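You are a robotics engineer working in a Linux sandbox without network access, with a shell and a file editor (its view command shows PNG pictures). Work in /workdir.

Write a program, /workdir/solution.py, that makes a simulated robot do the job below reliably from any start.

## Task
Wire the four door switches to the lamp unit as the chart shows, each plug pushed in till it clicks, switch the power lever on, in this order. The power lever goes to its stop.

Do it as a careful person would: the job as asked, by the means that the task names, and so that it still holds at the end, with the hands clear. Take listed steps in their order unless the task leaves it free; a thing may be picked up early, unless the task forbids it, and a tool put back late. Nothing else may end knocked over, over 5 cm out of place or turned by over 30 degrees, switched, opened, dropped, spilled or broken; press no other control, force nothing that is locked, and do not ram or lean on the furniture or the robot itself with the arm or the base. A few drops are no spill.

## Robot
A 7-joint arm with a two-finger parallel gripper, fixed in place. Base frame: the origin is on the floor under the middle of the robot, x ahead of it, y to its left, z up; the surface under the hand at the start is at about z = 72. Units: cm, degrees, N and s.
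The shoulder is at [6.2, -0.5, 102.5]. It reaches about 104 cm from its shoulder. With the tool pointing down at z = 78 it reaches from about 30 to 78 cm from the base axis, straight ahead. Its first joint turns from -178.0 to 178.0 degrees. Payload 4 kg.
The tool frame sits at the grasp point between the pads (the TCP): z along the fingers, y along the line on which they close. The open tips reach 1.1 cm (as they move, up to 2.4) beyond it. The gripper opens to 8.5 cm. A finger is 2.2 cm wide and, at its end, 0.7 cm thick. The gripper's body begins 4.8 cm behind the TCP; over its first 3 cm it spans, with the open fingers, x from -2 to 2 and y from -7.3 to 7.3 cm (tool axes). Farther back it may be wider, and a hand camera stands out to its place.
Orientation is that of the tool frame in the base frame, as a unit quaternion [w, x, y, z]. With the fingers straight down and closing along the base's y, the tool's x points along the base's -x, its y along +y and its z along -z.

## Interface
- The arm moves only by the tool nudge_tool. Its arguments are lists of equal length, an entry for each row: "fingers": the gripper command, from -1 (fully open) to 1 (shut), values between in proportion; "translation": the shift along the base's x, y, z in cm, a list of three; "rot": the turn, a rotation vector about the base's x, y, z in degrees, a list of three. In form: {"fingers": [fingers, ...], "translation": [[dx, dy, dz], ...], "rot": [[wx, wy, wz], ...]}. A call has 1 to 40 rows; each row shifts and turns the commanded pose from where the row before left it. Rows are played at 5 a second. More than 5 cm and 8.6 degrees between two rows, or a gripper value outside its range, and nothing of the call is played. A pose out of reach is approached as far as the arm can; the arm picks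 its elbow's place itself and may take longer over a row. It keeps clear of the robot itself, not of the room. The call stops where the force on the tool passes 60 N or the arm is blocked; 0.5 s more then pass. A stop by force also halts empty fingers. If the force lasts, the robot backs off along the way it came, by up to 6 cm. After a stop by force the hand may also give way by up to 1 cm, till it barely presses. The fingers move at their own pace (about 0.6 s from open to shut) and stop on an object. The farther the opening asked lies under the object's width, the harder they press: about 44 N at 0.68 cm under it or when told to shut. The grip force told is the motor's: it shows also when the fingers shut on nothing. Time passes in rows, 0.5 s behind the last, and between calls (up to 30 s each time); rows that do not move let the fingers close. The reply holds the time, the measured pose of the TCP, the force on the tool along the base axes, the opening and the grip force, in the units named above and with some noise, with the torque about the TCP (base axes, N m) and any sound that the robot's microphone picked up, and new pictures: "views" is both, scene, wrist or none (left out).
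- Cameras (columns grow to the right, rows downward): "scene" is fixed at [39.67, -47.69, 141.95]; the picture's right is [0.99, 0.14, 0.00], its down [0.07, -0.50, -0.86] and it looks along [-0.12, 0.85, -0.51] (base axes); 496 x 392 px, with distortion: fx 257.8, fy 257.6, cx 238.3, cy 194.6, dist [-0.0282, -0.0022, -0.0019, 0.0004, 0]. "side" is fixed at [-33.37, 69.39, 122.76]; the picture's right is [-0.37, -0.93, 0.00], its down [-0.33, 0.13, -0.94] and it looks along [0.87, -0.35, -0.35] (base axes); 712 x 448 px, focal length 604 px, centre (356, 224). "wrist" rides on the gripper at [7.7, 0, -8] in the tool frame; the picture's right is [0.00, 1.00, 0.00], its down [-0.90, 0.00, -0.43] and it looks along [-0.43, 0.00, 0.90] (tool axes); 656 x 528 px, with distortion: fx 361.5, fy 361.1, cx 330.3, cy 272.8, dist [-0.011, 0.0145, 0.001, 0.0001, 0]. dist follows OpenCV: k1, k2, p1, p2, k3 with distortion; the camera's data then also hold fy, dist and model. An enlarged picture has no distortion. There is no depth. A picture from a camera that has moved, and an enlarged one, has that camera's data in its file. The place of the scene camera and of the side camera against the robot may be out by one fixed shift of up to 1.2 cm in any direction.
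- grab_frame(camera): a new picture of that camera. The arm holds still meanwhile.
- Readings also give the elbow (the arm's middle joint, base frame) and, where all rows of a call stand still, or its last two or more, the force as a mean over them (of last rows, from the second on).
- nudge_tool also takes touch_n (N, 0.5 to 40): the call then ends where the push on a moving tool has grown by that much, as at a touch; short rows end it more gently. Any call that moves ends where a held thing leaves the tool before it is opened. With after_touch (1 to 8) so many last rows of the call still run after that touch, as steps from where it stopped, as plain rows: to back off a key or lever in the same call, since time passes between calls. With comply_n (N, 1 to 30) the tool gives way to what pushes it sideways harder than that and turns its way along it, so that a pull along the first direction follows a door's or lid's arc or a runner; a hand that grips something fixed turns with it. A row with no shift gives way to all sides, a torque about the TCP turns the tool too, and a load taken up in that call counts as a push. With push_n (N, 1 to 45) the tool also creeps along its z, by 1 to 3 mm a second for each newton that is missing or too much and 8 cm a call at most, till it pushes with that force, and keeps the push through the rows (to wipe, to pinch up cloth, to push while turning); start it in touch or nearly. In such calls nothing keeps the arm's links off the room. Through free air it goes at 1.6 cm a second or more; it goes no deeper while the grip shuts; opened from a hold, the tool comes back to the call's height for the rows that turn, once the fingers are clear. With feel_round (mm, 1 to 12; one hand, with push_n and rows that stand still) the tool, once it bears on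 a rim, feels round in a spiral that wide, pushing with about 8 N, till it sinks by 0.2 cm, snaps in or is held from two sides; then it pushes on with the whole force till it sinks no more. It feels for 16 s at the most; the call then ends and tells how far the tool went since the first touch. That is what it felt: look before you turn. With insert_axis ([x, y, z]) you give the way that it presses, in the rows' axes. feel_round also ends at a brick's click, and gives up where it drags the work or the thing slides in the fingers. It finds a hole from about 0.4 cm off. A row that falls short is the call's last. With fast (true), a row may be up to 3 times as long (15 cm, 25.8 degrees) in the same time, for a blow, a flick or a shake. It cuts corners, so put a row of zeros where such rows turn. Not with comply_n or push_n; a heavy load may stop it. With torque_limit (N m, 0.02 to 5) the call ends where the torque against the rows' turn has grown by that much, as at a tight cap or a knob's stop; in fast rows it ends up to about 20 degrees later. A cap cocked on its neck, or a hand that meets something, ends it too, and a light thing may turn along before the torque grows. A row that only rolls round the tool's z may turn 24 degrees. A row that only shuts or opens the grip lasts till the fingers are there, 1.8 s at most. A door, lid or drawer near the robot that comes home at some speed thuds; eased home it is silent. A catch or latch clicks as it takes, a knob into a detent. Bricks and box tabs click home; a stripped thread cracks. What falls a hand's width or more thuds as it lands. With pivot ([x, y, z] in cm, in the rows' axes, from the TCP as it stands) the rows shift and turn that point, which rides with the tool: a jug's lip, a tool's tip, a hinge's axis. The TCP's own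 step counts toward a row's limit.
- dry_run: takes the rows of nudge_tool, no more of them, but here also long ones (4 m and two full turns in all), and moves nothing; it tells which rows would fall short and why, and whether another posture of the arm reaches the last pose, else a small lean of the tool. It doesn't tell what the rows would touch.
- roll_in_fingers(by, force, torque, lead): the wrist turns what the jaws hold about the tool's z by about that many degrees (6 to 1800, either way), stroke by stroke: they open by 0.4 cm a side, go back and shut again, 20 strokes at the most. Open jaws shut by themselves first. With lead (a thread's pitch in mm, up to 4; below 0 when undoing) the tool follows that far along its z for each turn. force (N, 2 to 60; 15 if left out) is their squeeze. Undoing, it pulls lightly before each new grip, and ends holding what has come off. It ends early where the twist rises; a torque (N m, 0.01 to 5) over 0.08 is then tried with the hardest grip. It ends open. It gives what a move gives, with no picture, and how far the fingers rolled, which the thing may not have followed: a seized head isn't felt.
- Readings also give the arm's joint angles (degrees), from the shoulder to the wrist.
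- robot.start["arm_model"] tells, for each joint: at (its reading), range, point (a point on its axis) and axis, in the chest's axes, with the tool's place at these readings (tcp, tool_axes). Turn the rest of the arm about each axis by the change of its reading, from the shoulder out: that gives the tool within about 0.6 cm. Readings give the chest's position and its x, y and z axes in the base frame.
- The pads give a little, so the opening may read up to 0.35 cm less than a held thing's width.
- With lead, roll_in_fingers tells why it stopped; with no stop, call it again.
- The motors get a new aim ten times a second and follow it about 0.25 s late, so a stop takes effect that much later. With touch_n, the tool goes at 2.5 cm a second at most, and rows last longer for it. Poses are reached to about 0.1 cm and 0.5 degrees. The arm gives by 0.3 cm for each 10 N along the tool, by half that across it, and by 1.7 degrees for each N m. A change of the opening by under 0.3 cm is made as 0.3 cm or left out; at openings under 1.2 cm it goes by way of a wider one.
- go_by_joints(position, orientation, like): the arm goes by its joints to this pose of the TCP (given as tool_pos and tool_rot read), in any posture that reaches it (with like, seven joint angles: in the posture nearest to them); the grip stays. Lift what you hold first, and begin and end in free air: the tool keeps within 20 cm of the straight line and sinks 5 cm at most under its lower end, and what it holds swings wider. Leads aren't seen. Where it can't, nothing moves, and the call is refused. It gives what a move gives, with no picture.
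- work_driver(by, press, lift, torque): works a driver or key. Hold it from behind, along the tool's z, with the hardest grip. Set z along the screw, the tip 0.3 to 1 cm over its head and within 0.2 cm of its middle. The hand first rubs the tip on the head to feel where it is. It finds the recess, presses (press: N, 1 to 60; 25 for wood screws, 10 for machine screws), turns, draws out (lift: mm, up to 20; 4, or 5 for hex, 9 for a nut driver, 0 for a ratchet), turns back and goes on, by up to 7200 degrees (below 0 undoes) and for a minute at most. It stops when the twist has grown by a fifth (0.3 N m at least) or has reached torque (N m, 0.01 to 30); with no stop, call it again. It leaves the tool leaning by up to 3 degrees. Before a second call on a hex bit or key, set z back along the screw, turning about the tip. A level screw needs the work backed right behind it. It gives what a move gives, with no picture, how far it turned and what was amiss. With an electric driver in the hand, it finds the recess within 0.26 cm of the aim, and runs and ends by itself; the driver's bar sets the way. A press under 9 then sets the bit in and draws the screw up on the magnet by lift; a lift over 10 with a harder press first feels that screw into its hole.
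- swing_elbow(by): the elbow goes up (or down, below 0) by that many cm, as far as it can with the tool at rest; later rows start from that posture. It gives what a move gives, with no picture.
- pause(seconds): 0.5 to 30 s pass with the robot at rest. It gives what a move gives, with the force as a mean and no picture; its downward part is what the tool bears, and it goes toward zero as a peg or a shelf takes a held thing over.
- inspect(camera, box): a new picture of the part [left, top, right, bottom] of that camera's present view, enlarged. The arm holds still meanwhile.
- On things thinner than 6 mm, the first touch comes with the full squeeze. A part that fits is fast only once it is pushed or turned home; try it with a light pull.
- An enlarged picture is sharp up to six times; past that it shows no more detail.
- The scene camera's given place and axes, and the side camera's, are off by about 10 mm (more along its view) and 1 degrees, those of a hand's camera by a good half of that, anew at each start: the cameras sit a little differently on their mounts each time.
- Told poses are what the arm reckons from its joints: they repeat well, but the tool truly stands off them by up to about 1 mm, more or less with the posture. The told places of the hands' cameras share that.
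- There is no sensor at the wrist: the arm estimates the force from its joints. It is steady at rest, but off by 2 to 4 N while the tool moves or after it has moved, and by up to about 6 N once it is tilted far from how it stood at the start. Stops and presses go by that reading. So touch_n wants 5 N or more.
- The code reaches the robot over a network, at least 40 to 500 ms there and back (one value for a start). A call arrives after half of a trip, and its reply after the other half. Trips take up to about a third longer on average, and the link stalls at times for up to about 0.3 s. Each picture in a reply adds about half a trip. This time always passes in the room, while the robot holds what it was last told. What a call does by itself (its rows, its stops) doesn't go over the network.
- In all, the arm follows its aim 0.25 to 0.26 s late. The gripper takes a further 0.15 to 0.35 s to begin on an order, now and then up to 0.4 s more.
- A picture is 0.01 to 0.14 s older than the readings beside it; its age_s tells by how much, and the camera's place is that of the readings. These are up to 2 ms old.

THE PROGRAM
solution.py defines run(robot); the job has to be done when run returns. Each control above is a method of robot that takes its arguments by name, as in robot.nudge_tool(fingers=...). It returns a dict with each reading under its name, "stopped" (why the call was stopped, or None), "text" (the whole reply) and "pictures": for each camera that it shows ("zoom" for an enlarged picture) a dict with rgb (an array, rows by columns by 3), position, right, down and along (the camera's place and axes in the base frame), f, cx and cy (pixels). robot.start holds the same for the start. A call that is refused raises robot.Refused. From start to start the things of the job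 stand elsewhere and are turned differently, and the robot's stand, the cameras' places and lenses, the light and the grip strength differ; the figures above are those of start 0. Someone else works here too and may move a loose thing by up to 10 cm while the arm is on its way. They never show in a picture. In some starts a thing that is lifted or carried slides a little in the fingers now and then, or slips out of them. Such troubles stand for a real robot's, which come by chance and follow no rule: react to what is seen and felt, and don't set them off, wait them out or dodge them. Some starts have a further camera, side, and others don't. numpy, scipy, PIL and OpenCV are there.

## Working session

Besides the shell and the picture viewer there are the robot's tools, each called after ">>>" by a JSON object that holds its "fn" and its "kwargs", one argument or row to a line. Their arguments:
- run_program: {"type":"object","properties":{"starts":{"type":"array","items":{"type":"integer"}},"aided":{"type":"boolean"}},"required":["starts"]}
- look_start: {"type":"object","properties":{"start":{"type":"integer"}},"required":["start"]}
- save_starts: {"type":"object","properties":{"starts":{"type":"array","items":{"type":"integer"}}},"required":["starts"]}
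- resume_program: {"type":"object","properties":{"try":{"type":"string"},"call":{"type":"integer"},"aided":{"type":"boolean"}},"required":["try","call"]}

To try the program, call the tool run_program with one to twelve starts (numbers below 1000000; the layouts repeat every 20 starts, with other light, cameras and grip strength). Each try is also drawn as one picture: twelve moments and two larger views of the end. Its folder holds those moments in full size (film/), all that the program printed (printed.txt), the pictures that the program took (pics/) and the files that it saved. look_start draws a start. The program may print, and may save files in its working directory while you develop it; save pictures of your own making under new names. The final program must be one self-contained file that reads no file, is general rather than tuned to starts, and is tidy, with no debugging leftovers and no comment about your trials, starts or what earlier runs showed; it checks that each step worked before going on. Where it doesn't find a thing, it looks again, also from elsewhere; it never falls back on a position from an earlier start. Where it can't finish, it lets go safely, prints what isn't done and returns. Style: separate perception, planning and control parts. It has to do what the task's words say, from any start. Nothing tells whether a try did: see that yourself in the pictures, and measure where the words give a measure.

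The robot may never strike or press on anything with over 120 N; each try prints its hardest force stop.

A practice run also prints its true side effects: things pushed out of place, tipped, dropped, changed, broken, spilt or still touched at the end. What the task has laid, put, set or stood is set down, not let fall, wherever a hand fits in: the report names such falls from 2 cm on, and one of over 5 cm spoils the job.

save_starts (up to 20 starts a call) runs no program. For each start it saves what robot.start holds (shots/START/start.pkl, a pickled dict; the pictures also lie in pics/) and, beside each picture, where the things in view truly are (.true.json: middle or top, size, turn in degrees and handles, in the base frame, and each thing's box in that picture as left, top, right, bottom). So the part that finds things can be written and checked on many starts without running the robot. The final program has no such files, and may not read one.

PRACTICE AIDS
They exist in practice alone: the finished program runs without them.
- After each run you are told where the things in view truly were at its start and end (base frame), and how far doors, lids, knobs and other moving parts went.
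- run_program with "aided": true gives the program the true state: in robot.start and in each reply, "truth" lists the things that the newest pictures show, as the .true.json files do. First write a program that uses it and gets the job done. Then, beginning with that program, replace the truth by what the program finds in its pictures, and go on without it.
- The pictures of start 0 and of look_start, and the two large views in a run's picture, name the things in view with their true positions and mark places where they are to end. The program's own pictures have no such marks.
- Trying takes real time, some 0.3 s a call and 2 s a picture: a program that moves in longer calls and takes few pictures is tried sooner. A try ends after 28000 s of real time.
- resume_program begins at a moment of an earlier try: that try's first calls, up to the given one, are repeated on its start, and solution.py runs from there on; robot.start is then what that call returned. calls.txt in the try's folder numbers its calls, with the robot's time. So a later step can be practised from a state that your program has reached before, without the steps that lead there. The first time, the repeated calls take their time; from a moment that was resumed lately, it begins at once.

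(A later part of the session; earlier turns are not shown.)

```bash
cd /workdir; cat src/p3_leads.py
```

```text
# ======================================================================================
# Perception: plugs, cords and clutter
# ======================================================================================

def plug_parts():
    """The convex parts of a plug in its own frame, as they show: body, nose, boot and a stub of cord."""
    def ring(radius, y):
        return radius * ahead(np.arange(0, 360, 30))[:, [0, 2, 1]] + vec(0, y)

    def rounded(middle, size, radius):
        bulges = corners((0, 0, 0), (1, 1, 1))[1:]
        octant = np.array(size) / 2 - radius + radius * bulges / norm(bulges)[:, None]
        return (corners((-1, -1, -1), (1, 1, 1))[:, None] * octant).reshape(-1, 3) + vec(0, middle)

    return [rounded(0.0, BODY - vec(0.07, 0), 0.13),
            rounded(NOSE_TIP - NOSE[1] / 2 - 0.07, NOSE, 0.04),
            np.concatenate([ring(0.41, -BODY[1] / 2), ring(0.28, -BOOT_END)]),
            np.concatenate([ring(CORD_RADIUS, -BOOT_END), ring(CORD_RADIUS, -BOOT_END - 0.7)])]


PLUG_PARTS = plug_parts()
PLUG_POINTS = np.concatenate(PLUG_PARTS)
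PART_ENDS = np.cumsum([len(points) for points in PLUG_PARTS])[:-1]


class Patch:
    """The part of a view around one plug, against which poses of the plug are tried."""

    def __init__(self, view, colour, middle, per_cm, visible=None):
        self.view, self.per_cm = view, per_cm
        self.zoom = per_cm / view.scale(middle)
        self.side = int(9 * per_cm)
        self.corner = view.project(middle) - self.side / 2 / self.zoom
        shift = np.float32([[self.zoom, 0, -self.zoom * self.corner[0]], [0, self.zoom, -self.zoom * self.corner[1]]])
        layers = view.clear if visible is None else visible, view.maps[colour], view.maps["black"], view.maps["table"]
        self.visible, self.tinted, self.black, self.table = (
            cv2.warpAffine(layer, shift, (self.side, self.side)) for layer in layers)
        self.gains = [(2 * share - 1) * self.visible for share in (self.tinted, self.black)]

    def drawn(self, plug):
        """A label picture of the plug: 1 body, 2 nose, 3 boot, 4 cord."""
        pixels = (self.view.project(PLUG_POINTS @ plug.axes.T + plug.pos) - self.corner) * self.zoom
        parts = np.split(np.clip(pixels * 16, -1e5, 1e5).round().astype(np.int32), PART_ENDS)
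        labels = np.zeros((self.side, self.side), np.uint8)
        nose_nearest = (self.view.pos - plug.pos) @ plug.axes[:, 1] > BODY[1] / 2
        boot_nearest = (self.view.pos - plug.pos) @ plug.axes[:, 1] < -BODY[1] / 2
        for part in (3, 2, 0, 1) if nose_nearest else (1, 0, 2, 3) if boot_nearest else (3, 2, 1, 0):
            cv2.fillConvexPoly(labels, cv2.convexHull(parts[part]), part + 1, cv2.LINE_8, 4)
        return labels

    def score(self, plug):
        labels = self.drawn(plug)
        black = (labels == 2) | (labels == 3)
        return (self.gains[0][(labels > 0) & ~black].sum() + 1.5 * self.gains[1][black].sum()) / self.per_cm ** 2

    def likeness(self, plug):
        """From 0 to 1: how well the body, the black ends and the surroundings agree with this pose."""
        labels = self.drawn(plug)
        around = cv2.dilate((labels > 0).astype(np.uint8), np.ones((int(1.6 * self.per_cm),) * 2, np.uint8))

        def share(image, mask):
            return (image * self.visible)[mask].sum() / max(mask.sum(), 1)

        ends = share(self.black, (labels == 2) | (labels == 3))
        ground = share(self.table, (around > 0) & (labels == 0))
        return share(self.tinted, labels == 1) * ramp(ends, -0.1, 0.6) * ramp(ground, 0.0, 0.3)


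def climb(score, start, steps, rounds):
    """Pattern search for the highest score, halving the steps that many times."""
    best, steps = np.array(start, float), np.array(steps, float)
    top = score(best)
    moves = [np.diag(steps)[i] for i in np.flatnonzero(steps)]
    moves += [a + sign * b for a, b in combinations(moves, 2) for sign in (1, -1)] if len(moves) <= 3 else []
    for shrink in 0.5 ** np.arange(rounds):
        for _ in range(12):
            before = top
            for move, sign in product(moves, (shrink, -shrink)):
                value = score(best + sign * move)
                if value > top:
                    best, top = best + sign * move, value
            if top == before:
                break
    return best, top


def fit_lying(patch, guess, rounds):
    """The best pose near the guess for a plug that lies on the table, and its score."""
    def plug(values):
        return replace(guess, pos=vec(values[0], values[1], guess.pos[2]), yaw=wrap(values[2]))

    values, top = climb(lambda v: patch.score(plug(v)), [*guess.pos[:2], guess.yaw], [0.3, 0.3, 8], rounds)
    return plug(values), top


def lying(place, yaw, pitch=0.0):
    """A plug on the table. With a pitch below zero its cord holds its tail up, and it leans on its nose."""
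    height = -(PLUG_POINTS @ attitude(0.0, pitch).as_matrix()[2]).min()
    return Plug(vec(place[0], place[1], height), yaw, pitch)


def trailing_cord(view, colour, plug):
    """From 0 to 1: how plainly a cord of that colour runs on from the plug's boot."""
    rays = np.arange(0.3, 2.4, 0.2)[:, None] * ahead(plug.yaw + np.arange(145, 216, 5))[:, None]
    return view.sample(view.maps[colour], plug.along(-BOOT_END) + rays - 0.15 * UP).mean(1).max()


def distinct(plugs):
    kept = []
    for plug in sorted(plugs, key=lambda p: -p.match):
        if all(norm(plug.pos - other.pos) > 1.3 for other in kept):
            kept.append(plug)
    return kept


def find_plugs(view, colour, sheet, free):
    """The plugs of that colour that lie on the sheet's free cells, best match first."""
    tinted = view.sample(view.maps[colour] * view.clear, sheet.points + 0.9 * UP) * free
    tinted *= sheet.points[..., 1] > view.station.edge - 0.5
    solid = cv2.morphologyEx((tinted > 0.5).astype(np.uint8), cv2.MORPH_CLOSE, sheet.disc(0.5))
    depth = cv2.distanceTransform(solid, cv2.DIST_L2, 5) * sheet.step
    wide = cv2.dilate((depth > 2.2).astype(np.uint8), sheet.disc(7.0))
    filled = cv2.GaussianBlur(solid.astype(np.float32), (0, 0), 0.6 / sheet.step) * (depth > 0.55) * (wide == 0)
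    plugs = []
    for _ in range(14):
        if filled.max() < 0.6:
            break
        row, column = np.unravel_index(filled.argmax(), filled.shape)
        cv2.circle(filled, (int(column), int(row)), int(1.3 / sheet.step), 0, -1)
        seed = sheet.place([column, row])
        patch = Patch(view, colour, lying(seed, 0).pos, 12)
        guesses = sorted((lying(seed, yaw) for yaw in range(0, 360, 20)), key=patch.score)[-3:]
        fits = [fit_lying(patch, guess, 2) for guess in guesses + [lying(seed, guesses[-1].yaw + 180)]]
        plug, _ = max(fits, key=lambda fit: fit[1] + 1.5 * trailing_cord(view, colour, fit[0]))
        plugs.append(replace(plug, match=patch.likeness(plug)))
    if colour == "white":           # the table's rim and the tape on it are white too
        plugs = [plug for plug in plugs if plug.match > 0.6 and plug.pos[1] > view.station.edge + 0.5]
    return distinct([plug for plug in plugs if plug.match > 0.42])


def refine_plug(view, colour, rough):
    """A plug's exact pose on the table, from a close view."""
    patch = Patch(view, colour, rough.pos, 36)
    fits = [fit_lying(patch, lying(rough.pos, rough.yaw, pitch), 5) for pitch in (0, -12, -22, -32, -42)]
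    plug, _ = max(fits, key=lambda fit: fit[1])
    return replace(plug, match=patch.likeness(plug))


def cord_strength(view, colour, sheet):
    """From -1 (surely not) through 0 (unseen) to 1: whether that colour's cord lies on each cell."""
    points = sheet.points + 1.5 * CORD_RADIUS * UP
    tinted = view.sample(view.maps[colour], points)
    if colour == "white":
        light = view.sample(view.rgb[..., 0].astype(np.float32), points)
        ridge = light - cv2.morphologyEx(light, cv2.MORPH_OPEN, sheet.disc(0.9))
        tinted = tinted * ramp(ridge / (light + 1), 0.1, 0.3)
    return (2 * ramp(tinted, 0.05, 0.5) - 1) * view.sample(view.clear, points)


def mosaic(views, sheet, layer):
    """One layer over the sheet, each cell taken from the view that shows it best."""
    result, best = np.zeros(sheet.points.shape[:2], np.float32), 0.0
    for view in views:
        quality = view.pos[2] / norm(sheet.points - view.pos) ** 2 * (view.sample(view.clear, sheet.points) > 0.99)
        result, best = np.where(quality > best, layer(view), result), np.maximum(quality, best)
    return result


def trace_cord(strength, sheet, start, yaw, step=0.5):
    """Follow a cord from a point along a yaw by beam search: its points, as far as it shows."""
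    strength = cv2.GaussianBlur(cv2.dilate(strength, sheet.disc(0.45)), (0, 0), 0.2 / sheet.step)
    bends = np.linspace(-28, 28, 9)
    paths, yaws, scores = start[None, None] * FLAT, np.array([yaw], float), np.zeros(1)
    best, top = paths[0], 0.0
    for _ in range(int(CORD_LENGTH / step)):
        yaws = (yaws[:, None] + bends).ravel()
        tips = np.repeat(paths[:, -1], len(bends), 0) + step * ahead(yaws)
        gain = sheet.read(strength, tips, -1.0) - 0.1 - np.tile((bends / 25) ** 2, len(paths))
        scores = np.repeat(scores, len(bends)) + gain
        order = np.argsort(-scores)
        _, first = np.unique(np.c_[tips[order, :2] / 0.3, yaws[order] / 10].round(), axis=0, return_index=True)
        keep = order[np.sort(first)[:300]]
        paths = np.concatenate([paths[keep // len(bends)], tips[keep, None]], 1)
        yaws, scores = yaws[keep], scores[keep]
        if scores[0] > top:
            best, top = paths[0], scores[0]
    return best


def locate_cord(view, colour, place, yaw):
    """The exact place and yaw of the piece of cord near that place, or None."""
    sheet = Sheet.level((place[0] - 4, place[0] + 4), (place[1] - 4, place[1] + 4), 0.0, 0.06)
    strength = cv2.GaussianBlur(cord_strength(view, colour, sheet), (0, 0), 0.15 / sheet.step)
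    shifts, turns = (grid.ravel() for grid in np.meshgrid(np.arange(-1.6, 1.61, 0.05), np.arange(-36, 37, 3)))
    middles = place * FLAT + shifts[:, None] * ahead(yaw + 90)
    lines = middles[:, None] + np.linspace(-1.2, 1.2, 13)[:, None] * ahead(yaw + turns)[:, None]
    scores = sheet.read(strength, lines).mean(1)
    best = (scores - 0.1 * np.abs(shifts)).argmax()
    return (middles[best], yaw + turns[best]) if scores[best] > 0.2 else None


def other_leads(view, colour):
    """How much each pixel looks like a piece of a lead of another colour."""
    maps = dict(view.maps, white=view.maps["white"] * ramp(view.maps["light"], 0.95, 1.1))
    own = cv2.dilate(maps[colour], np.ones((5, 5), np.uint8))
    return np.maximum.reduce([maps[other] for other in COLOURS if other != colour]) * (1 - own) * view.clear


def clutter_seen(view, sheet):
    """Per cell: 1 where something bulky stands, 0 where the table is free, NaN where the view does not tell."""
    known = view.sample(view.clear, sheet.points) > 0.99
    free = np.maximum.reduce([view.maps[name] for name in ("table", "red", "yellow", "green")])
    free = (view.sample(free, sheet.points) > 0.5) & known
    _, labels, stats, _ = cv2.connectedComponentsWithStats(free.astype(np.uint8), connectivity=4)
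    free &= stats[labels, cv2.CC_STAT_AREA] * sheet.step ** 2 > 9
    free |= sheet.points[..., 1] < view.station.edge + 0.5
    bulky = cv2.morphologyEx((known & ~free).astype(np.uint8), cv2.MORPH_OPEN, sheet.disc(3.8)) > 0
    doubtful = cv2.morphologyEx((~free).astype(np.uint8), cv2.MORPH_OPEN, sheet.disc(3.8)) > 0
    return np.where(bulky, 1.0, np.where(doubtful | ~known, np.nan, 0.0))


@dataclass
class Scene:
    """What the newest views show of the table."""
    sheet: Sheet
    clutter: np.ndarray
    views: list = field(default_factory=list)
    plugs: dict = field(default_factory=lambda: {colour: [] for colour in COLOURS})
    seen: np.ndarray = None

    @classmethod
    def empty(cls, station):
        left, right = station.row_span()
        sheet = Sheet.level((left - 26, right + 26), (station.edge - 4, 36), 0.0, 0.15)
        return cls(sheet, np.zeros(sheet.points.shape[:2], np.float32))

    def renewed(self):
        """A scene in which only the standing clutter is remembered."""
        return Scene(self.sheet, self.clutter)

    def add(self, view):
        self.views.append(view)
        found = clutter_seen(view, self.sheet)
        self.seen = found if self.seen is None else np.fmin(self.seen, found)
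        self.clutter = np.where(np.isnan(self.seen), self.clutter, self.seen).astype(np.float32)
        free = cv2.dilate(self.clutter, self.sheet.disc(1.0)) < 0.5
        for colour in COLOURS:
            self.plugs[colour] = distinct(self.plugs[colour] + find_plugs(view, colour, self.sheet, free))

    def cord(self, colour):
        return mosaic(self.views, self.sheet, lambda view: cord_strength(view, colour, self.sheet))

    def others(self, plug):
        return [other for plugs in self.plugs.values() for other in plugs if norm(other.pos - plug.pos) > 1.2]


def outlines(view, plug):
    """For the body, the nose and the boot of a plug seen from behind: pixels on its visible outline, and normals."""
    pixels = np.split(view.project(PLUG_POINTS @ plug.axes.T + plug.pos).astype(np.float32), PART_ENDS)
    hulls = [cv2.convexHull(part)[:, 0] for part in pixels]
    sides = [np.roll(hull, -1, 0) - hull for hull in hulls]
    normals = [side[:, ::-1] * (1, -1) / (norm(side)[:, None] + 1e-6) for side in sides]
    found = []
    for part, cover in ((0, 2), (1, 0), (2, 3)):
        runs = np.r_[0, np.cumsum(norm(sides[part]))]
        steps = np.linspace(0, runs[-1], 80, endpoint=False)
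        index = np.searchsorted(runs, steps, "right") - 1
        points = hulls[part][index] + sides[part][index] * ((steps - runs[index]) / np.diff(runs)[index])[:, None]
        free = ((points[:, None] - hulls[cover]) * normals[cover]).sum(-1).max(1) > 2.0
        found.append((points[free], normals[part][index][free]))
    return found


def held_plug(view, colour, expected):
    """The pose of the plug in the fingers, fitted to the edges in an enlarged view; None if it does not show."""
    sight = (expected.pos - view.pos) / norm(expected.pos - view.pos)
    sideways = ahead(expected.yaw - 90)
    axes = np.array([np.cross(sideways, sight), sight, sideways])

    def plug(values):
        return Plug(expected.pos + values[:3] @ axes, expected.yaw, *values[3:])

    def scorer(blur):
        image = cv2.GaussianBlur(np.sqrt(view.rgb.astype(np.float32)), (0, 0), blur)

        def score(values):
            total = -0.05 * norm(values[:2]) ** 2 - 2e-5 * norm(values[3:]) ** 2
            for (points, normals), weight in zip(outlines(view, plug(values)), (1.0, 0.5, 0.6)):
                if len(points):
                    pairs = np.float32([points - blur * normals, points + blur * normals])
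                    inner, outer = cv2.remap(image, pairs, None, cv2.INTER_LINEAR)
                    total += weight * (np.tanh(norm(inner - outer) / 4) - 0.25).sum() / 80
            return total

        return score

    rough, finer, finest = scorer(4.0), scorer(3.0), scorer(1.3)
    along, aside = np.arange(-0.6, 0.61, 0.1), np.arange(-0.3, 0.31, 0.06)
    _, _, aside, _, roll = max(np.array(list(product(along, [0], aside, [0], range(-24, 25, 6)))), key=rough)
    starts = sorted(np.array(list(product(along, (-0.5, 0, 0.5), [aside], range(-24, 25, 6), [roll]))), key=rough)
    fits = [climb(finer, start, [0.06, 0.3, 0.05, 3, 4], 2)[0] for start in starts[-4:]]
    seen = plug(max((climb(finest, fit, [0.02, 0.12, 0.02, 1.5, 1.5], 3) for fit in fits), key=lambda fit: fit[1])[0])
    top = seen.pos + np.mgrid[-0.5:0.6:0.25, -1:1.1:0.25].T @ seen.axes.T[:2] + BODY[2] / 2 * seen.axes[:, 2]
    return seen if view.sample(view.maps[colour], top).mean() > 0.4 else None


def between_fingers(view, colour, pose, opening):
    """Whether a piece of another lead lies where the fingers will come down and close."""
    x, y = np.meshgrid(np.arange(-1.3, 1.3, 0.1), np.arange(-opening / 2 - 0.6, opening / 2 + 0.6, 0.1))
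    points = pose.outer(np.stack([x, y, 0 * x + fingertip_reach(opening)], -1)) * FLAT + 0.3 * UP
    return view.sample(other_leads(view, colour), points).sum() * 0.01 > 0.12


def seated_depth(view, colour, socket, yaw):
    """How far the plug at a socket stands out from being home, and how well it shows there."""
    def plug(values):
        return Plug(socket - (BODY[1] / 2 + values[0]) * ahead(yaw) + values[1] * ahead(yaw - 90), yaw)

    patch = Patch(view, colour, plug([0, 0]).pos, 36, 1.0 - view.fingers.astype(np.float32))

    def shares(values):
        labels = patch.drawn(plug(values))
        return patch.tinted[labels == 1].mean(), patch.black[labels == 3].mean()

    values, _ = climb(lambda v: sum(shares(v)) - 9 * (v[0] < -0.25 or abs(v[1]) > 0.3), [0.2, 0.0], [0.3, 0.1], 4)
    return values[0], min(shares(values))


def lever_lean(view):
    """How far to the right of its pivot the lever's red handle shows, or None."""
    sheet = Sheet.level((-3.5, 3.5), (LEVER_PIVOT[1] - 2, LEVER_PIVOT[1] + 2), FITTINGS_TOP - 0.6, 0.08)
    red = view.sample(view.maps["red"], sheet.points)
    return np.average(sheet.points[..., 0], weights=red) if red.sum() * sheet.step ** 2 > 0.4 else None
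```

```bash
cd /workdir; cat src/p4_plan.py
```

```text
# ======================================================================================
# Planning
# ======================================================================================

TRAVEL_Z = 15.0         # the TCP's height at which the empty hand clears all on the bench
CARRY_Z = 3.5           # a carried plug's height
HURDLE_Z = 8.0          # its height over the cords that hang from the sockets
LANE_Y = -6.5           # where plugs are carried along the fronts of the boxes
READY_Y = -8.5          # where a plug is looked at before it goes in
LEG = 15.0              # from a loose plug to the bend in its lead
ARC, FOLLOW = 0.35, 0.6
PAD_SETBACK = 0.45      # the pads' middle lies this far behind the middle of a plug's body
PINCH_OPENING = 1.7
ROLLS = (0, 8, -8, 14, -14, 20, -20)
PINCH_LEANS = sorted(product((0, 8, -8, 15, -15, 22, -22, 28), (0, 8, -8), (0, 22, -22)),      # pitch, roll, skew
                     key=lambda lean: np.abs(lean) @ (1.0, 2.2, 0.6))
WRIST_REACH = (25.6, 70.5)
YAW_LIMIT = 168.0


class Joints:
    """A model of the arm's joints, which the robot always moves as little as it can."""
    ELBOW = 3
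    ELBOW_BOUNDS = np.array([-4.5, -999.0, 100.0])      # it stays ahead of the robot's body and above the bench

    def __init__(self, start):
        model, chest, origin = start["arm_model"], np.array(start["chest axes"]), np.array(start["chest position"])
        self.zero, self.limits = np.array(model["at"]), np.array(model["range"])
        self.points, self.tcp = model["point"] @ chest + origin, model["tcp"] @ chest + origin
        self.axes, self.tool_axes = model["axis"] @ chest, (model["tool_axes"] @ chest).T

    def place(self, postures):
        """For each posture: the TCP, the tool's axes, and the joints' points and axes."""
        turn, shift = np.tile(np.eye(3), (len(postures), 1, 1)), np.zeros((len(postures), 3))
        points, axes = [], []
        for point, axis, angles in zip(self.points, self.axes, np.radians(postures - self.zero).T):
            points.append(turn @ point + shift)
            axes.append(turn @ axis)
            turn = turn @ Rot.from_rotvec(np.outer(angles, axis)).as_matrix()
            shift = points[-1] - turn @ point
        return turn @ self.tcp + shift, turn @ self.tool_axes, np.stack(points, 1), np.stack(axes, 1)

    def approach(self, postures, pos, rot, steps):
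        """The postures moved towards a pose of the base frame, and the room left to their limits in degrees."""
        for _ in range(steps):
            tcp, tool, points, axes = self.place(postures)
            miss = np.c_[(pos - tcp) / 30, (rot * Rot.from_matrix(tool).inv()).as_rotvec()]
            effect = np.concatenate([np.cross(axes, tcp[:, None] - points) / 30, axes], -1)
            change = (effect @ np.linalg.solve(effect.transpose(0, 2, 1) @ effect + 1e-4 * np.eye(6), miss[..., None]))
            postures = postures + np.degrees(change[..., 0] / np.maximum(1, 2 * norm(change[..., 0]))[:, None])
        room = np.minimum(postures - self.limits[:, 0], self.limits[:, 1] - postures)
        lost = (norm(miss) > 0.03) | (room[:, self.ELBOW] < 0.5)
        room[:, self.ELBOW] = 2 * (points[:, self.ELBOW] - self.ELBOW_BOUNDS).min(1)
        return postures, np.where(lost, -np.inf, room.min(1))

    def leeway(self, postures, frame, way):
        """For each posture, the least room to the limits while the tool follows the way."""
        least = np.inf
        for pose in way:
            postures, room = self.approach(postures, frame.outer(pose.pos), frame.rot * pose.rot, 3)
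            least = np.minimum(least, room)
        return least

    def postures(self, frame, pose):
        """A spread of postures that put the tool at the pose."""
        seeds = np.random.default_rng(0).uniform(*self.limits.T, (400, 7))
        target = frame.outer(pose.pos), frame.rot * pose.rot
        postures, room = self.approach(wrap(self.approach(seeds, *target, 30)[0]), *target, 1)
        return postures[room > 5]


def way_through(start, path, step, turn):
    """Poses from the start through the path, at most that many cm and degrees apart."""
    way = [start]
    for goal in path:
        angles = np.array([[pose.yaw, pose.pitch, pose.roll] for pose in (way[-1], goal)])
        count = int(max(norm(goal.pos - way[-1].pos) / step, norm(angles[1] - angles[0]) / turn)) + 1
        way += [Pose(pos, *angle) for pos, angle in
                zip(np.linspace(way[-1].pos, goal.pos, count + 1)[1:], np.linspace(*angles, count + 1)[1:])]
    return way


def overhead(start, goal):
    """The path up, over and down from one pose to another."""
    return [pose.at_height(max(pose.pos[2], TRAVEL_Z)) for pose in (start, goal)] + [goal]


def reach_margin(station, pose):
    """By how many cm the wrist is neither too near the shoulder nor too far from it."""
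    distance = norm(station.frame.outer(pose.outer(vec(0, 0, -TOOL_LENGTH))) - SHOULDER)
    return min(distance - WRIST_REACH[0], WRIST_REACH[1] - distance)


def looking_at(station, target, distance, yaw=0.0, pitch=0.0):
    """The pose from which the hand camera looks at the target, leaning more if the arm is too short."""
    for lean in np.arange(pitch, 46.0, 5.0):
        pose = Pose(np.zeros(3), yaw, lean)
        pose = replace(pose, pos=target - pose.outer(CAMERA_PLACE + distance * CAMERA_AXIS))
        if reach_margin(station, pose) > 1.0:
            break
    return pose


def calibration_poses(station):
    """Frontal views of each box first, then slanted ones, then one of both boxes."""
    fronts = [box.origin + SOCKET_Z * UP for box in sorted(station.boxes.values(), key=lambda b: b.origin[0])]
    poses = [looking_at(station, front, 23, 0, 10) for front in fronts]
    poses += [looking_at(station, fronts[side], 23, yaw, pitch)
              for side, yaw, pitch in ((1, -40, 30), (1, 40, 0), (0, 40, 30), (0, -40, 0))]
    return poses + [looking_at(station, np.mean(fronts, 0), 31, 0, 10)]


def overview_targets(station):
    left, right = station.row_span()
    return [vec(left + 3, -8), vec(right - 4, -8), vec(left - 5, 11), vec(right + 4, 11),
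            vec((left + right) / 2, -8), vec((left + right) / 2, 15)]


def wiring_order(wiring, scene, station):
    """Leads in front of the boxes come first, so that later ones lie on top; then the shorter run."""
    def rank(colour):
        behind = any(plug.pos[1] > 0 for plug in scene.plugs[colour][:2])
        return behind, norm(np.subtract(*[station.socket(*place) for place in wiring[colour].items()]))

    return sorted(wiring, key=rank)


def hand_points(opening):
    """Points on the surface of the fingers, the gripper's body, the wrist and the camera (tool frame)."""
    outline = finger_outline(opening)
    levels = np.arange(outline[0, 3], outline[-1, 3], -0.4)
    half, outer = (np.interp(-levels, -outline[:, 3], outline[:, column]) for column in (0, 2))
    points = [np.stack([x * half, y * outer, levels], -1) for x, y in product((-1, 0, 1), (-1, -0.5, 0, 0.5, 1))]
    circle = ahead(np.arange(0, 360, 30))
    points += [circle * (3.9 if z > -13 else 4.9) + z * UP for z in np.arange(-7.8, -36, -2.0)]
    points += [corners((x, -2, -10.5), (x + 2, 2, -5.8)) for x in (3.7, 5.7, 7.7)]
    return np.concatenate(points + [corners((-6.5, -2, -13), (-4, 2, -8))])


def box_distance(points, low, high):
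    """Signed distance from points to a box with these corners, in as many dimensions as the points have."""
    size = points.shape[-1]
    beyond = np.maximum(low[:size] - points, points - high[:size])
    return norm(np.maximum(beyond, 0)) + np.minimum(beyond.max(-1), 0)


def plug_distance(points, middle, yaw):
    """Distance on the table from points to the axis of a lying plug."""
    offset, axis = (points - middle)[..., :2], ahead(yaw)[..., :2]
    return norm(offset - np.clip((offset * axis).sum(-1), -BODY[1] / 2, BODY[1] / 2 + 0.6)[..., None] * axis)


class Room:
    """What the hand must keep clear of while it handles one lead: boxes, clutter and the other leads."""
    LOW_CLUTTER = 4.6       # height taken for clutter near the boxes; farther back it is taken as tall
    TALL_FROM_Y = 18.0

    def __init__(self, station, scene, filled, colour, places):
        self.station, self.scene, self.colour, self.places = station, scene, colour, places
        self.boxes = station.solids()
        sockets = [station.socket(*place) for place in filled]
        self.solids = self.boxes + [(at - vec(0.8, 4.5, SOCKET_Z), at + vec(0.8, 0, 0.7)) for at in sockets]
        self.wired = [at[0] for at in sockets]
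        self.wired_by_others = [at[0] for at, owner in zip(sockets, filled.values()) if owner != colour]
        self.anchor = next((at - (BOOT_END + BODY[1] / 2) * ahead(0)       # where its cord leaves a plug that is in
                            for at, owner in zip(sockets, filled.values()) if owner == colour), None)
        tall = scene.sheet.points[..., 1] > self.TALL_FROM_Y
        self.low, self.tall = (scene.sheet.distances(scene.clutter * part > 0.5) for part in (~tall, tall))

    @cached_property
    def foreign(self):
        """Distances to the other leads."""
        sheet = self.scene.sheet
        seen = mosaic(self.scene.views, sheet, lambda v: v.sample(other_leads(v, self.colour), sheet.points + 0.3 * UP))
        return sheet.distances(seen > 0.3)

    @staticmethod
    def from_cords(points, sockets_x):
        """Distance on the table from the strip in which the cords of these sockets hang."""
        if not sockets_x:
            return np.full(points.shape[:-1], 99.0)
        return box_distance(points[..., :2], vec(min(sockets_x), -14), vec(max(sockets_x), 0))

    def clearance(self, pose, opening):
        points = pose.outer(hand_points(opening))
        low, tall = (self.scene.sheet.read(distances, points, 99.0) for distances in (self.low, self.tall))
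        gaps = [box_distance(points, *solid) for solid in self.solids]
        gaps += [np.maximum(low, points[:, 2] - self.LOW_CLUTTER), np.maximum(tall, points[:, 2] - 28)]
        return np.min(gaps)

    def in_the_way(self, plug):
        """Whether a plug in front of the boxes lies too near the hanging cords or a wall."""
        return self.station.in_front(plug.pos) and (self.from_cords(plug.pos, self.wired_by_others) < 4.5
                                                    or plan_grasp(self, plug) is None)

    def snags(self, points):
        """Which of the points on the table lie by a cord that hangs from a socket."""
        return (self.from_cords(points, self.wired_by_others) < 4) & (self.scene.sheet.read(self.foreign, points, 99.0) < 1.8)

    def allows(self, pose, opening, margin=0.35):
        return (abs(pose.yaw) <= YAW_LIMIT and reach_margin(self.station, pose) > 0
                and reach_margin(self.station, pose.at_height(TRAVEL_Z)) > -1
                and self.clearance(pose, opening) > margin)

    def trouble(self, middles, yaws, neighbours):
        """Roughly by how many cm plugs lying like this would miss being easy to pick up."""
        def around(half, back, front):
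            return np.stack([middles + (x * ahead(yaws - 90) + y * ahead(yaws))[..., :2]
                             for x, y in product((-half, 0, half), (back, front))])

        def worst(gaps, wanted):
            return np.maximum(wanted - gaps.min(0), 0)

        hand, fingers, read = around(4.6, -2.5, 1.5), around(2.0, -1.3, 0.8), self.scene.sheet.read
        radius = norm(middles - 4 * ahead(yaws)[..., :2] - self.station.frame.inner(SHOULDER)[:2])
        return (np.maximum(radius - 65, 0) + np.maximum(27 - radius, 0)
                + np.maximum(np.abs(wrap(yaws)) - 115, 0) / 15
                + 3 * np.maximum(self.station.edge + 4 - middles[..., 1], 0)
                + worst(np.min([box_distance(hand, *solid) for solid in self.solids], 0), 1.8)
                + worst(read(np.minimum(self.low, self.tall - 3), fingers), 2.5)
                + worst(read(self.foreign, fingers, 99.0), 1.2)
                + 0.4 * worst(self.from_cords(fingers, self.wired_by_others), 5.0)
                + sum(1.5 * worst(plug_distance(fingers, *neighbour), 2.2) for neighbour in neighbours))


@dataclass(frozen=True)
class Grasp:
    pose: Pose
    opening: float


def fingers_on(point, yaw, pitch, tip_height, roll=0.0, opening=0.0):
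    """The pose whose axis runs through the point, with the fingertips' lowest edge at that height."""
    pose, half = Pose(np.zeros(3), yaw, pitch, roll), vec(1.0, opening / 2 + 0.7)
    lowest = pose.outer(corners(-half, half) + fingertip_reach(BODY[0]) * UP)[:, 2].min()
    axis = pose.outer(UP)
    return replace(pose, pos=point + axis * (tip_height - lowest - point[2]) / axis[2])


def grasp_of(plug, pitch, roll, opening, tip_height=0.15):
    """Leaning fingers take a plug by its top edge on one side and low down on the other, and leave it unturned."""
    point = plug.along(-PAD_SETBACK) + abs(roll) / 90 * UP
    tip_height += plug.pos[2] - BODY[2] / 2 - abs(roll) / 200
    return Grasp(fingers_on(point, plug.yaw, pitch + 0.7 * plug.pitch, tip_height, roll, opening), opening)


def fingers_clear(pose, opening, plugs):
    """Whether the fingertips come down beside all of these plugs."""
    tips = pose.outer([(x, side * (opening / 2 + y), fingertip_reach(opening) - 0.5)
                       for x, y, side in product((-1.1, 0, 1.1), (0, 0.8), (-1, 1))])
    return all(plug_distance(tips, plug.pos, plug.yaw).min() > BODY[0] / 2 + 0.1 for plug in plugs)


def plan_grasp(room, plug, rolls=ROLLS):
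    """A grasp from which the plug can go straight into a socket, leaning away from a wall if need be; or None."""
    for roll, pitch, opening in product(rolls, (10, 15, 5, 20, 25, 0, 30), (3.0, 2.3)):
        grasp = grasp_of(plug, pitch, roll, opening)
        hold = Hold.of(grasp.pose, plug)
        if ((opening < 2.5 or abs(roll) < 10) and fingers_clear(grasp.pose, opening, room.scene.others(plug))
                and room.allows(grasp.pose, opening)
                and all(reach_margin(room.station, before_socket(room.station, place, hold, 1.0)) > 0
                        for place in room.places)):
            return grasp
    return None


def awkwardness(plug, grasp):
    """Ranks the ways to a lead: upright fingers on a plug that shows plainly come first."""
    return abs(grasp.pose.roll) / 20 + abs(grasp.pose.pitch - 10) / 60 - plug.match


def plan_pinch(room, point, yaw):
    """A pose for pinching the cord that runs through the point along that yaw, or None."""
    plugs = [plug for plugs in room.scene.plugs.values() for plug in plugs]
    headings = sorted((wrap(yaw), wrap(yaw + 180)), key=abs)
    for (pitch, roll, skew), heading in product(PINCH_LEANS, headings):
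        lowest = point * FLAT + CORD_RADIUS * UP + np.clip(pitch / 25, -0.8, 0.8) * ahead(heading + skew)
        pose = fingers_on(lowest, heading + skew, pitch, 0.0, roll, 2 * CORD_RADIUS)
        if room.allows(pose, PINCH_OPENING, 0.5) and fingers_clear(pose, PINCH_OPENING, plugs):
            return pose
    return None


def trailed(chain, pulls, solids):
    """Where a chain of points ends up when its first point is pulled straight by each of these shifts."""
    lengths = norm(np.diff(chain, axis=0))
    points = np.repeat(chain[:, None], len(pulls), 1)
    for share in np.linspace(0, 1, 17)[1:]:
        points[0] = chain[0] + share * pulls
        for index, length in enumerate(lengths, 1):
            link = points[index] - points[index - 1]
            moved = points[index - 1] + link * np.minimum(1, length / (norm(link) + 1e-9))[:, None]
            for low, high in solids:
                exits = np.c_[low[:2] - 0.5 - moved, high[:2] + 0.5 - moved]
                inside = np.flatnonzero((exits[:, :2] < 0).all(1) & (exits[:, 2:] > 0).all(1))
                way = np.abs(exits[inside]).argmin(1)
                moved[inside, way % 2] += exits[inside, way]
            points[index] = moved
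    return points


def dragged_plug(plug, cord, pulls, solids):
    """Middles and yaws of a plug after its cord, given from the plug outwards, is pulled at the far end."""
    chain = np.concatenate([cord[:0:-3], [plug.along(-BOOT_END), plug.along(1.2)]])[:, :2]
    hitch, tail = trailed(chain, pulls, solids)[-2:]
    yaws = yaw_of(tail - hitch)
    return hitch + BOOT_END * ahead(yaws)[:, :2], yaws


@dataclass(frozen=True)
class Drag:
    point: np.ndarray       # on the cord
    yaw: float              # of the cord there
    pull: np.ndarray

    def path(self, pinch):
        lifted = pinch.moved(1.8 * UP)
        return [lifted, lifted.moved(self.pull), pinch.moved(self.pull + 0.6 * UP)]


def plan_drag(room, aim, plug, cord, partner, tried):
    """The pull on the cord that best frees the plug for the aim's room. The cord ends in a lying plug or a socket."""
    ways = np.array([length * ahead(yaw) for length in (4, 6, 9, 12, 16, 21) for yaw in range(0, 360, 20)])
    footprints, shares = room.boxes[::2], np.linspace(0.1, 1, 14)[:, None, None]
    standing = [(other.pos[:2], other.yaw) for other in room.scene.others(plug) if other is not partner]
    options = []
    for index in range(4, min(len(cord) - 2, 56), 3):
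        point, yaw = cord[index], yaw_of(cord[index + 2] - cord[index - 2])
        pose = plan_pinch(room, point, yaw)
        if pose is None:
            continue
        other_leg = norm(cord[np.abs(np.arange(len(cord)) - index) > 10] - point).min(initial=99.0)
        crowding = max(2.2 - min(room.scene.sheet.read(room.foreign, point[None], 99.0)[0], other_leg + 0.6), 0)
        run = norm(np.diff(cord[:index + 1], axis=0)).sum()
        middles, yaws = dragged_plug(plug, cord[:index + 1], ways[:, :2], footprints)
        cost = 0.04 * norm(ways) + 0.06 * run + 1.5 * sum(norm(point - earlier) < 2.5 for earlier in tried)
        cost += 4 * crowding + 0.03 * norm(middles - vec(np.mean(room.station.row_span()), -10)[:2])
        cost += 8 * room.snags(point + shares * ways).any(0) + 99 * (norm(middles - plug.pos[:2]) < 1.5)
        cost += 3 * room.snags(plug.pos[:2] + shares * (middles - plug.pos[:2])).any(0)
        for start in [point, plug.pos] + ([] if partner is None else [partner.pos]):
            cost += 8 * (room.scene.sheet.read(room.low, start + shares * (point + ways - start), 99.0) < 1.5).any(0)
        cost += room.station.beyond_row(point[0] + ways[:, 0], 7.0)
        for pushed in [plug] + ([] if partner is None else [partner]):      # a stiff cord can push a plug along
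            x, y, _ = (pushed.pos + ways).T
            astray = np.maximum(room.station.edge + 3 - y, 0) + room.station.beyond_row(x, 8.0)
            cost += 2 * astray * (ways @ ahead(pushed.yaw) > 0)
        beside = []
        if partner is not None:
            beside = [dragged_plug(partner, cord[index:][::-1], ways[:, :2], footprints)]
            cost += 0.25 * aim.trouble(*beside[0], [])
        if room.anchor is not None:
            cost += 99 * (norm((point + ways - room.anchor) * FLAT) > CORD_LENGTH - run)
        cost += aim.trouble(middles, yaws, standing + beside) + 99 * (point[1] + ways[:, 1] < room.station.edge + 2)
        options += [(value, pose, Drag(point, yaw, way)) for value, way in zip(cost, ways) if value < 60]
    for _, pose, drag in sorted(options, key=lambda option: option[0])[:400]:
        lifted, *rest = drag.path(pose)
        if all(room.allows(step, 0.5, 0.5) for step in way_through(lifted, rest, 2.5, 90)[::-1]):
            return drag
    return None


@dataclass(frozen=True)
class Hold:
    """How a plug sits in the hand: its middle in the tool frame, and the tool's lean at which it is level."""
    offset: np.ndarray
    pitch: float
    roll: float

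    @classmethod
    def of(cls, pose, plug):
        return cls(pose.inner(plug.pos) * vec(1, 0, 1), pose.pitch - plug.pitch, pose.roll - plug.roll)

    def plug_at(self, pose):
        return Plug(pose.outer(self.offset), pose.yaw, pose.pitch - self.pitch, pose.roll - self.roll)

    def pose_for(self, middle, yaw, tilt=0.0, upright=False):
        pose = Pose(np.zeros(3), yaw, self.pitch + tilt, 0.0 if upright else self.roll)
        return replace(pose, pos=middle - pose.outer(self.offset))


def before_socket(station, place, hold, gap):
    """The pose that puts the held plug's nose this far in front of a socket."""
    yaw = station.boxes[place[0]].yaw
    return hold.pose_for(station.socket(*place) - (NOSE_TIP + gap) * ahead(yaw), yaw)


def way_round(station, start, goal, lane, towing):
    """Points on the table that lead round the boxes to a goal in front; widely, if a second plug is in tow."""
    left, right = station.row_span()
    x, y = start[:2]
    stops = [(x, y)]
    if y > -4 and not station.in_front(start):
        end, outward = (left, -1) if x < (left + right) / 2 else (right, 1)
        if left - 2 < x < right + 2 and y > BOX_SIZE[1]:
            stops.append((end + 5 * outward, BOX_SIZE[1] + 4))
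        stops.append((end + 8 * outward, station.edge + 4.5) if towing else (end + 5.5 * outward, -7.0))
    x, y = stops[-1]
    if abs(goal[0] - x) > 10:
        stops += [(x + share * (goal[0] - x), lane) for share in (0.3, 0.8)]
    stops = np.array([vec(*stop) for stop in stops] + [goal * FLAT])
    return stops[np.r_[True, norm(np.diff(stops, axis=0)) > 1.0]]


def carrying(room, hold, point, yaws, lift=0.0):
    """The pose that holds the plug over a point, at the first of the yaws in reach and over what is wired."""
    height = max(lift, CARRY_Z + (HURDLE_Z - CARRY_Z) * ramp(room.from_cords(point, room.wired), 9.0, 4.0))
    poses = (hold.pose_for(point + z * UP, yaw, tilt, upright=True)
             for z, yaw, tilt in product(np.arange(height, 15.0, 1.5), yaws, (0, -6, 6, -12, 12, -20, -28)))
    return next((pose for pose in poses if reach_margin(room.station, pose) > 0 and room.clearance(pose, BODY[0]) > 1.4),
                hold.pose_for(point + HURDLE_Z * UP, yaws[-1], upright=True))


def off_the_wall(plug, hold):
    """Where a plug that leaning fingers have taken from beside a wall has to go for them to come upright."""
    return plug.pos + (plug.roll + hold.roll) / 6 * ahead(plug.yaw - 90)


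def carry_route(room, hold, plug, goal, goal_yaw):
    """Poses that carry a plug without folding its cord: up and over where it has to come back along it."""
    lane = LANE_Y if room.station.in_front(plug.pos) else READY_Y - 3
    stops = way_round(room.station, off_the_wall(plug, hold), goal, lane, room.anchor is None)
    points = np.concatenate([stops[:1]] + [np.linspace(start, end, int(norm(end - start) / 2.5) + 2)[1:]
                                           for start, end in zip(stops, stops[1:])])
    bend, route = plug.along(-LEG) * FLAT, [carrying(room, hold, stops[0], [plug.yaw])]
    for point in points[1:]:
        leg = point - bend
        bend = point - leg * min(1.0, LEG / norm(leg))
        lift = ARC * np.sqrt(max(LEG ** 2 - norm(leg) ** 2, 0.0))
        if room.anchor is not None:
            lift = min(lift, np.sqrt(max((CORD_LENGTH - 8) ** 2 - norm(point - room.anchor) ** 2, 0.0)))
        last = route[-1].yaw
        outward = goal_yaw + np.degrees(np.arcsin(np.sin(np.radians(yaw_of(leg) - goal_yaw)))) * min(1.0, norm(leg) / LEG) * FOLLOW
        route.append(carrying(room, hold, point, np.linspace(np.clip(outward, last - 22, last + 22), last, 3), lift))
    return route + [carrying(room, hold, stops[-1], [goal_yaw])]


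def route_to_socket(room, hold, plug, place):
    """The route along the lane to the front of a socket."""
    goal = vec(room.station.socket(*place)[0], READY_Y)
    return carry_route(room, hold, plug, goal, room.station.boxes[place[0]].yaw)


def aloft(station, hold, point, yaw):
    """The pose that holds the plug at a point in the air, leaning as much as the arm needs to reach it."""
    bearing = np.radians(yaw_of(point - station.frame.inner(SHOULDER)) - yaw)
    for lean in range(0, 75, 3):
        pose = Pose(np.zeros(3), yaw, hold.pitch + lean * np.cos(bearing), hold.roll + lean * np.sin(bearing))
        pose = replace(pose, pos=point - pose.outer(hold.offset))
        if reach_margin(station, pose) > 3:
            break
    return pose


@dataclass(frozen=True)
class Layout:
    """Where a lead's first plug goes, and the spot in the lane on which its second plug is to lie meanwhile.

    The twist turns the hanging lead about the vertical, which decides on which face the second plug lands.
    """
    place: tuple
    spot: np.ndarray
    twist: float

    def route(self, room, hold, plug, partner):
        """Hoist the lead over the partner until it hangs free, then lay it out taut along the lane."""
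        station, goal = room.station, vec(room.station.socket(*self.place)[0], READY_Y)
        heading, yaw = yaw_of(goal - self.spot), np.clip(plug.yaw, -90, 90)
        way, height = ahead(heading), TAUT + (16 if max(plug.pos[1], partner[1]) > -1 else 9)
        lifted = carrying(room, hold, off_the_wall(plug, hold) * FLAT, [plug.yaw], HURDLE_Z)
        tops = np.array([partner * FLAT + TRAIL * ahead(yaw), self.spot + (TRAIL - 2) * ahead(heading + self.twist)])
        tops += height * UP
        stops = [*zip(np.linspace(hold.plug_at(lifted).pos + 3 * UP, tops[0], 6), np.linspace(plug.yaw, yaw, 6)),
                 *zip(np.linspace(*tops, 6)[1:], np.linspace(yaw, heading + self.twist, 6)[1:])]
        for rise in np.linspace(78, 14, 9):
            turned = heading + self.twist * ramp(rise, 22, 62)
            arc = TAUT * (np.cos(np.radians(rise)) * way + np.sin(np.radians(rise)) * UP)
            stops.append((self.spot + arc + (TRAIL - 2) * (ahead(turned) - way), turned))
        return ([lifted] + [aloft(station, hold, *stop) for stop in stops]
                + [carrying(room, hold, goal, [station.boxes[self.place[0]].yaw])])


def layouts(room, places, tried, twist):
    """The best layout for each socket and either way along the lane, the best first; unlike those tried."""
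    neighbours = [(plug.pos[:2], plug.yaw) for colour, plugs in room.scene.plugs.items() for plug in plugs
                  if colour != room.colour]
    spans, ys = (grid.ravel() for grid in np.meshgrid(np.arange(20, 33.1, 1.0), np.arange(-13, -8.9, 1.0)))
    options = []
    for place, side in product(places, (-1, 1)):
        spots = np.stack([room.station.socket(*place)[0] + side * spans, ys, 0 * ys], -1)
        cost = room.trouble(spots[:, :2], np.full(len(ys), -90.0 * side), neighbours)
        cost += 0.1 * np.abs(spans - 31) + 0.15 * np.abs(ys + 11) + room.station.beyond_row(spots[:, 0], 5.0)
        cost += sum(2 * ramp(norm(spots - earlier.spot), 8.0, 2.0) for earlier in tried)
        options.append((cost.min(), Layout(place, spots[cost.argmin()], twist)))
    return [layout for _, layout in sorted(options, key=lambda option: option[0])]


def approach_to(station, place, hold, start):
    """The path from the end of the route to just before the socket."""
    ready = before_socket(station, place, hold, 1.0)
    over = ready.at_height(max(start.pos[2], ready.pos[2] + 2))
    return [start.at_height(over.pos[2]), over, ready]


def spot_to_lay(room, plug, distance):
    """A free place, and a yaw, for laying a held plug down about that far away."""
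    left, right = room.station.row_span()
    x, y, yaws = (grid.ravel() for grid in np.meshgrid(np.arange(left - 10, right + 9, 1.5), np.arange(-14.5, -5, 1.5),
                                                       np.arange(-100, 101, 25)))
    spots = np.stack([x, y, 0 * x], -1)
    cost = room.trouble(spots[:, :2], yaws, [(other.pos[:2], other.yaw) for other in room.scene.others(plug)])
    cost += 0.1 * np.abs(norm((spots - plug.pos) * FLAT) - distance) + 0.004 * np.abs(yaws - plug.yaw)
    if room.anchor is not None:
        span = norm((spots - BOOT_END * ahead(yaws) - room.anchor) * FLAT)
        cost += 99 * (span > CORD_LENGTH - 4) + 0.2 * np.maximum(span - 24, 0) + 0.01 * np.abs(yaws)
    return spots[cost.argmin()], yaws[cost.argmin()]
```

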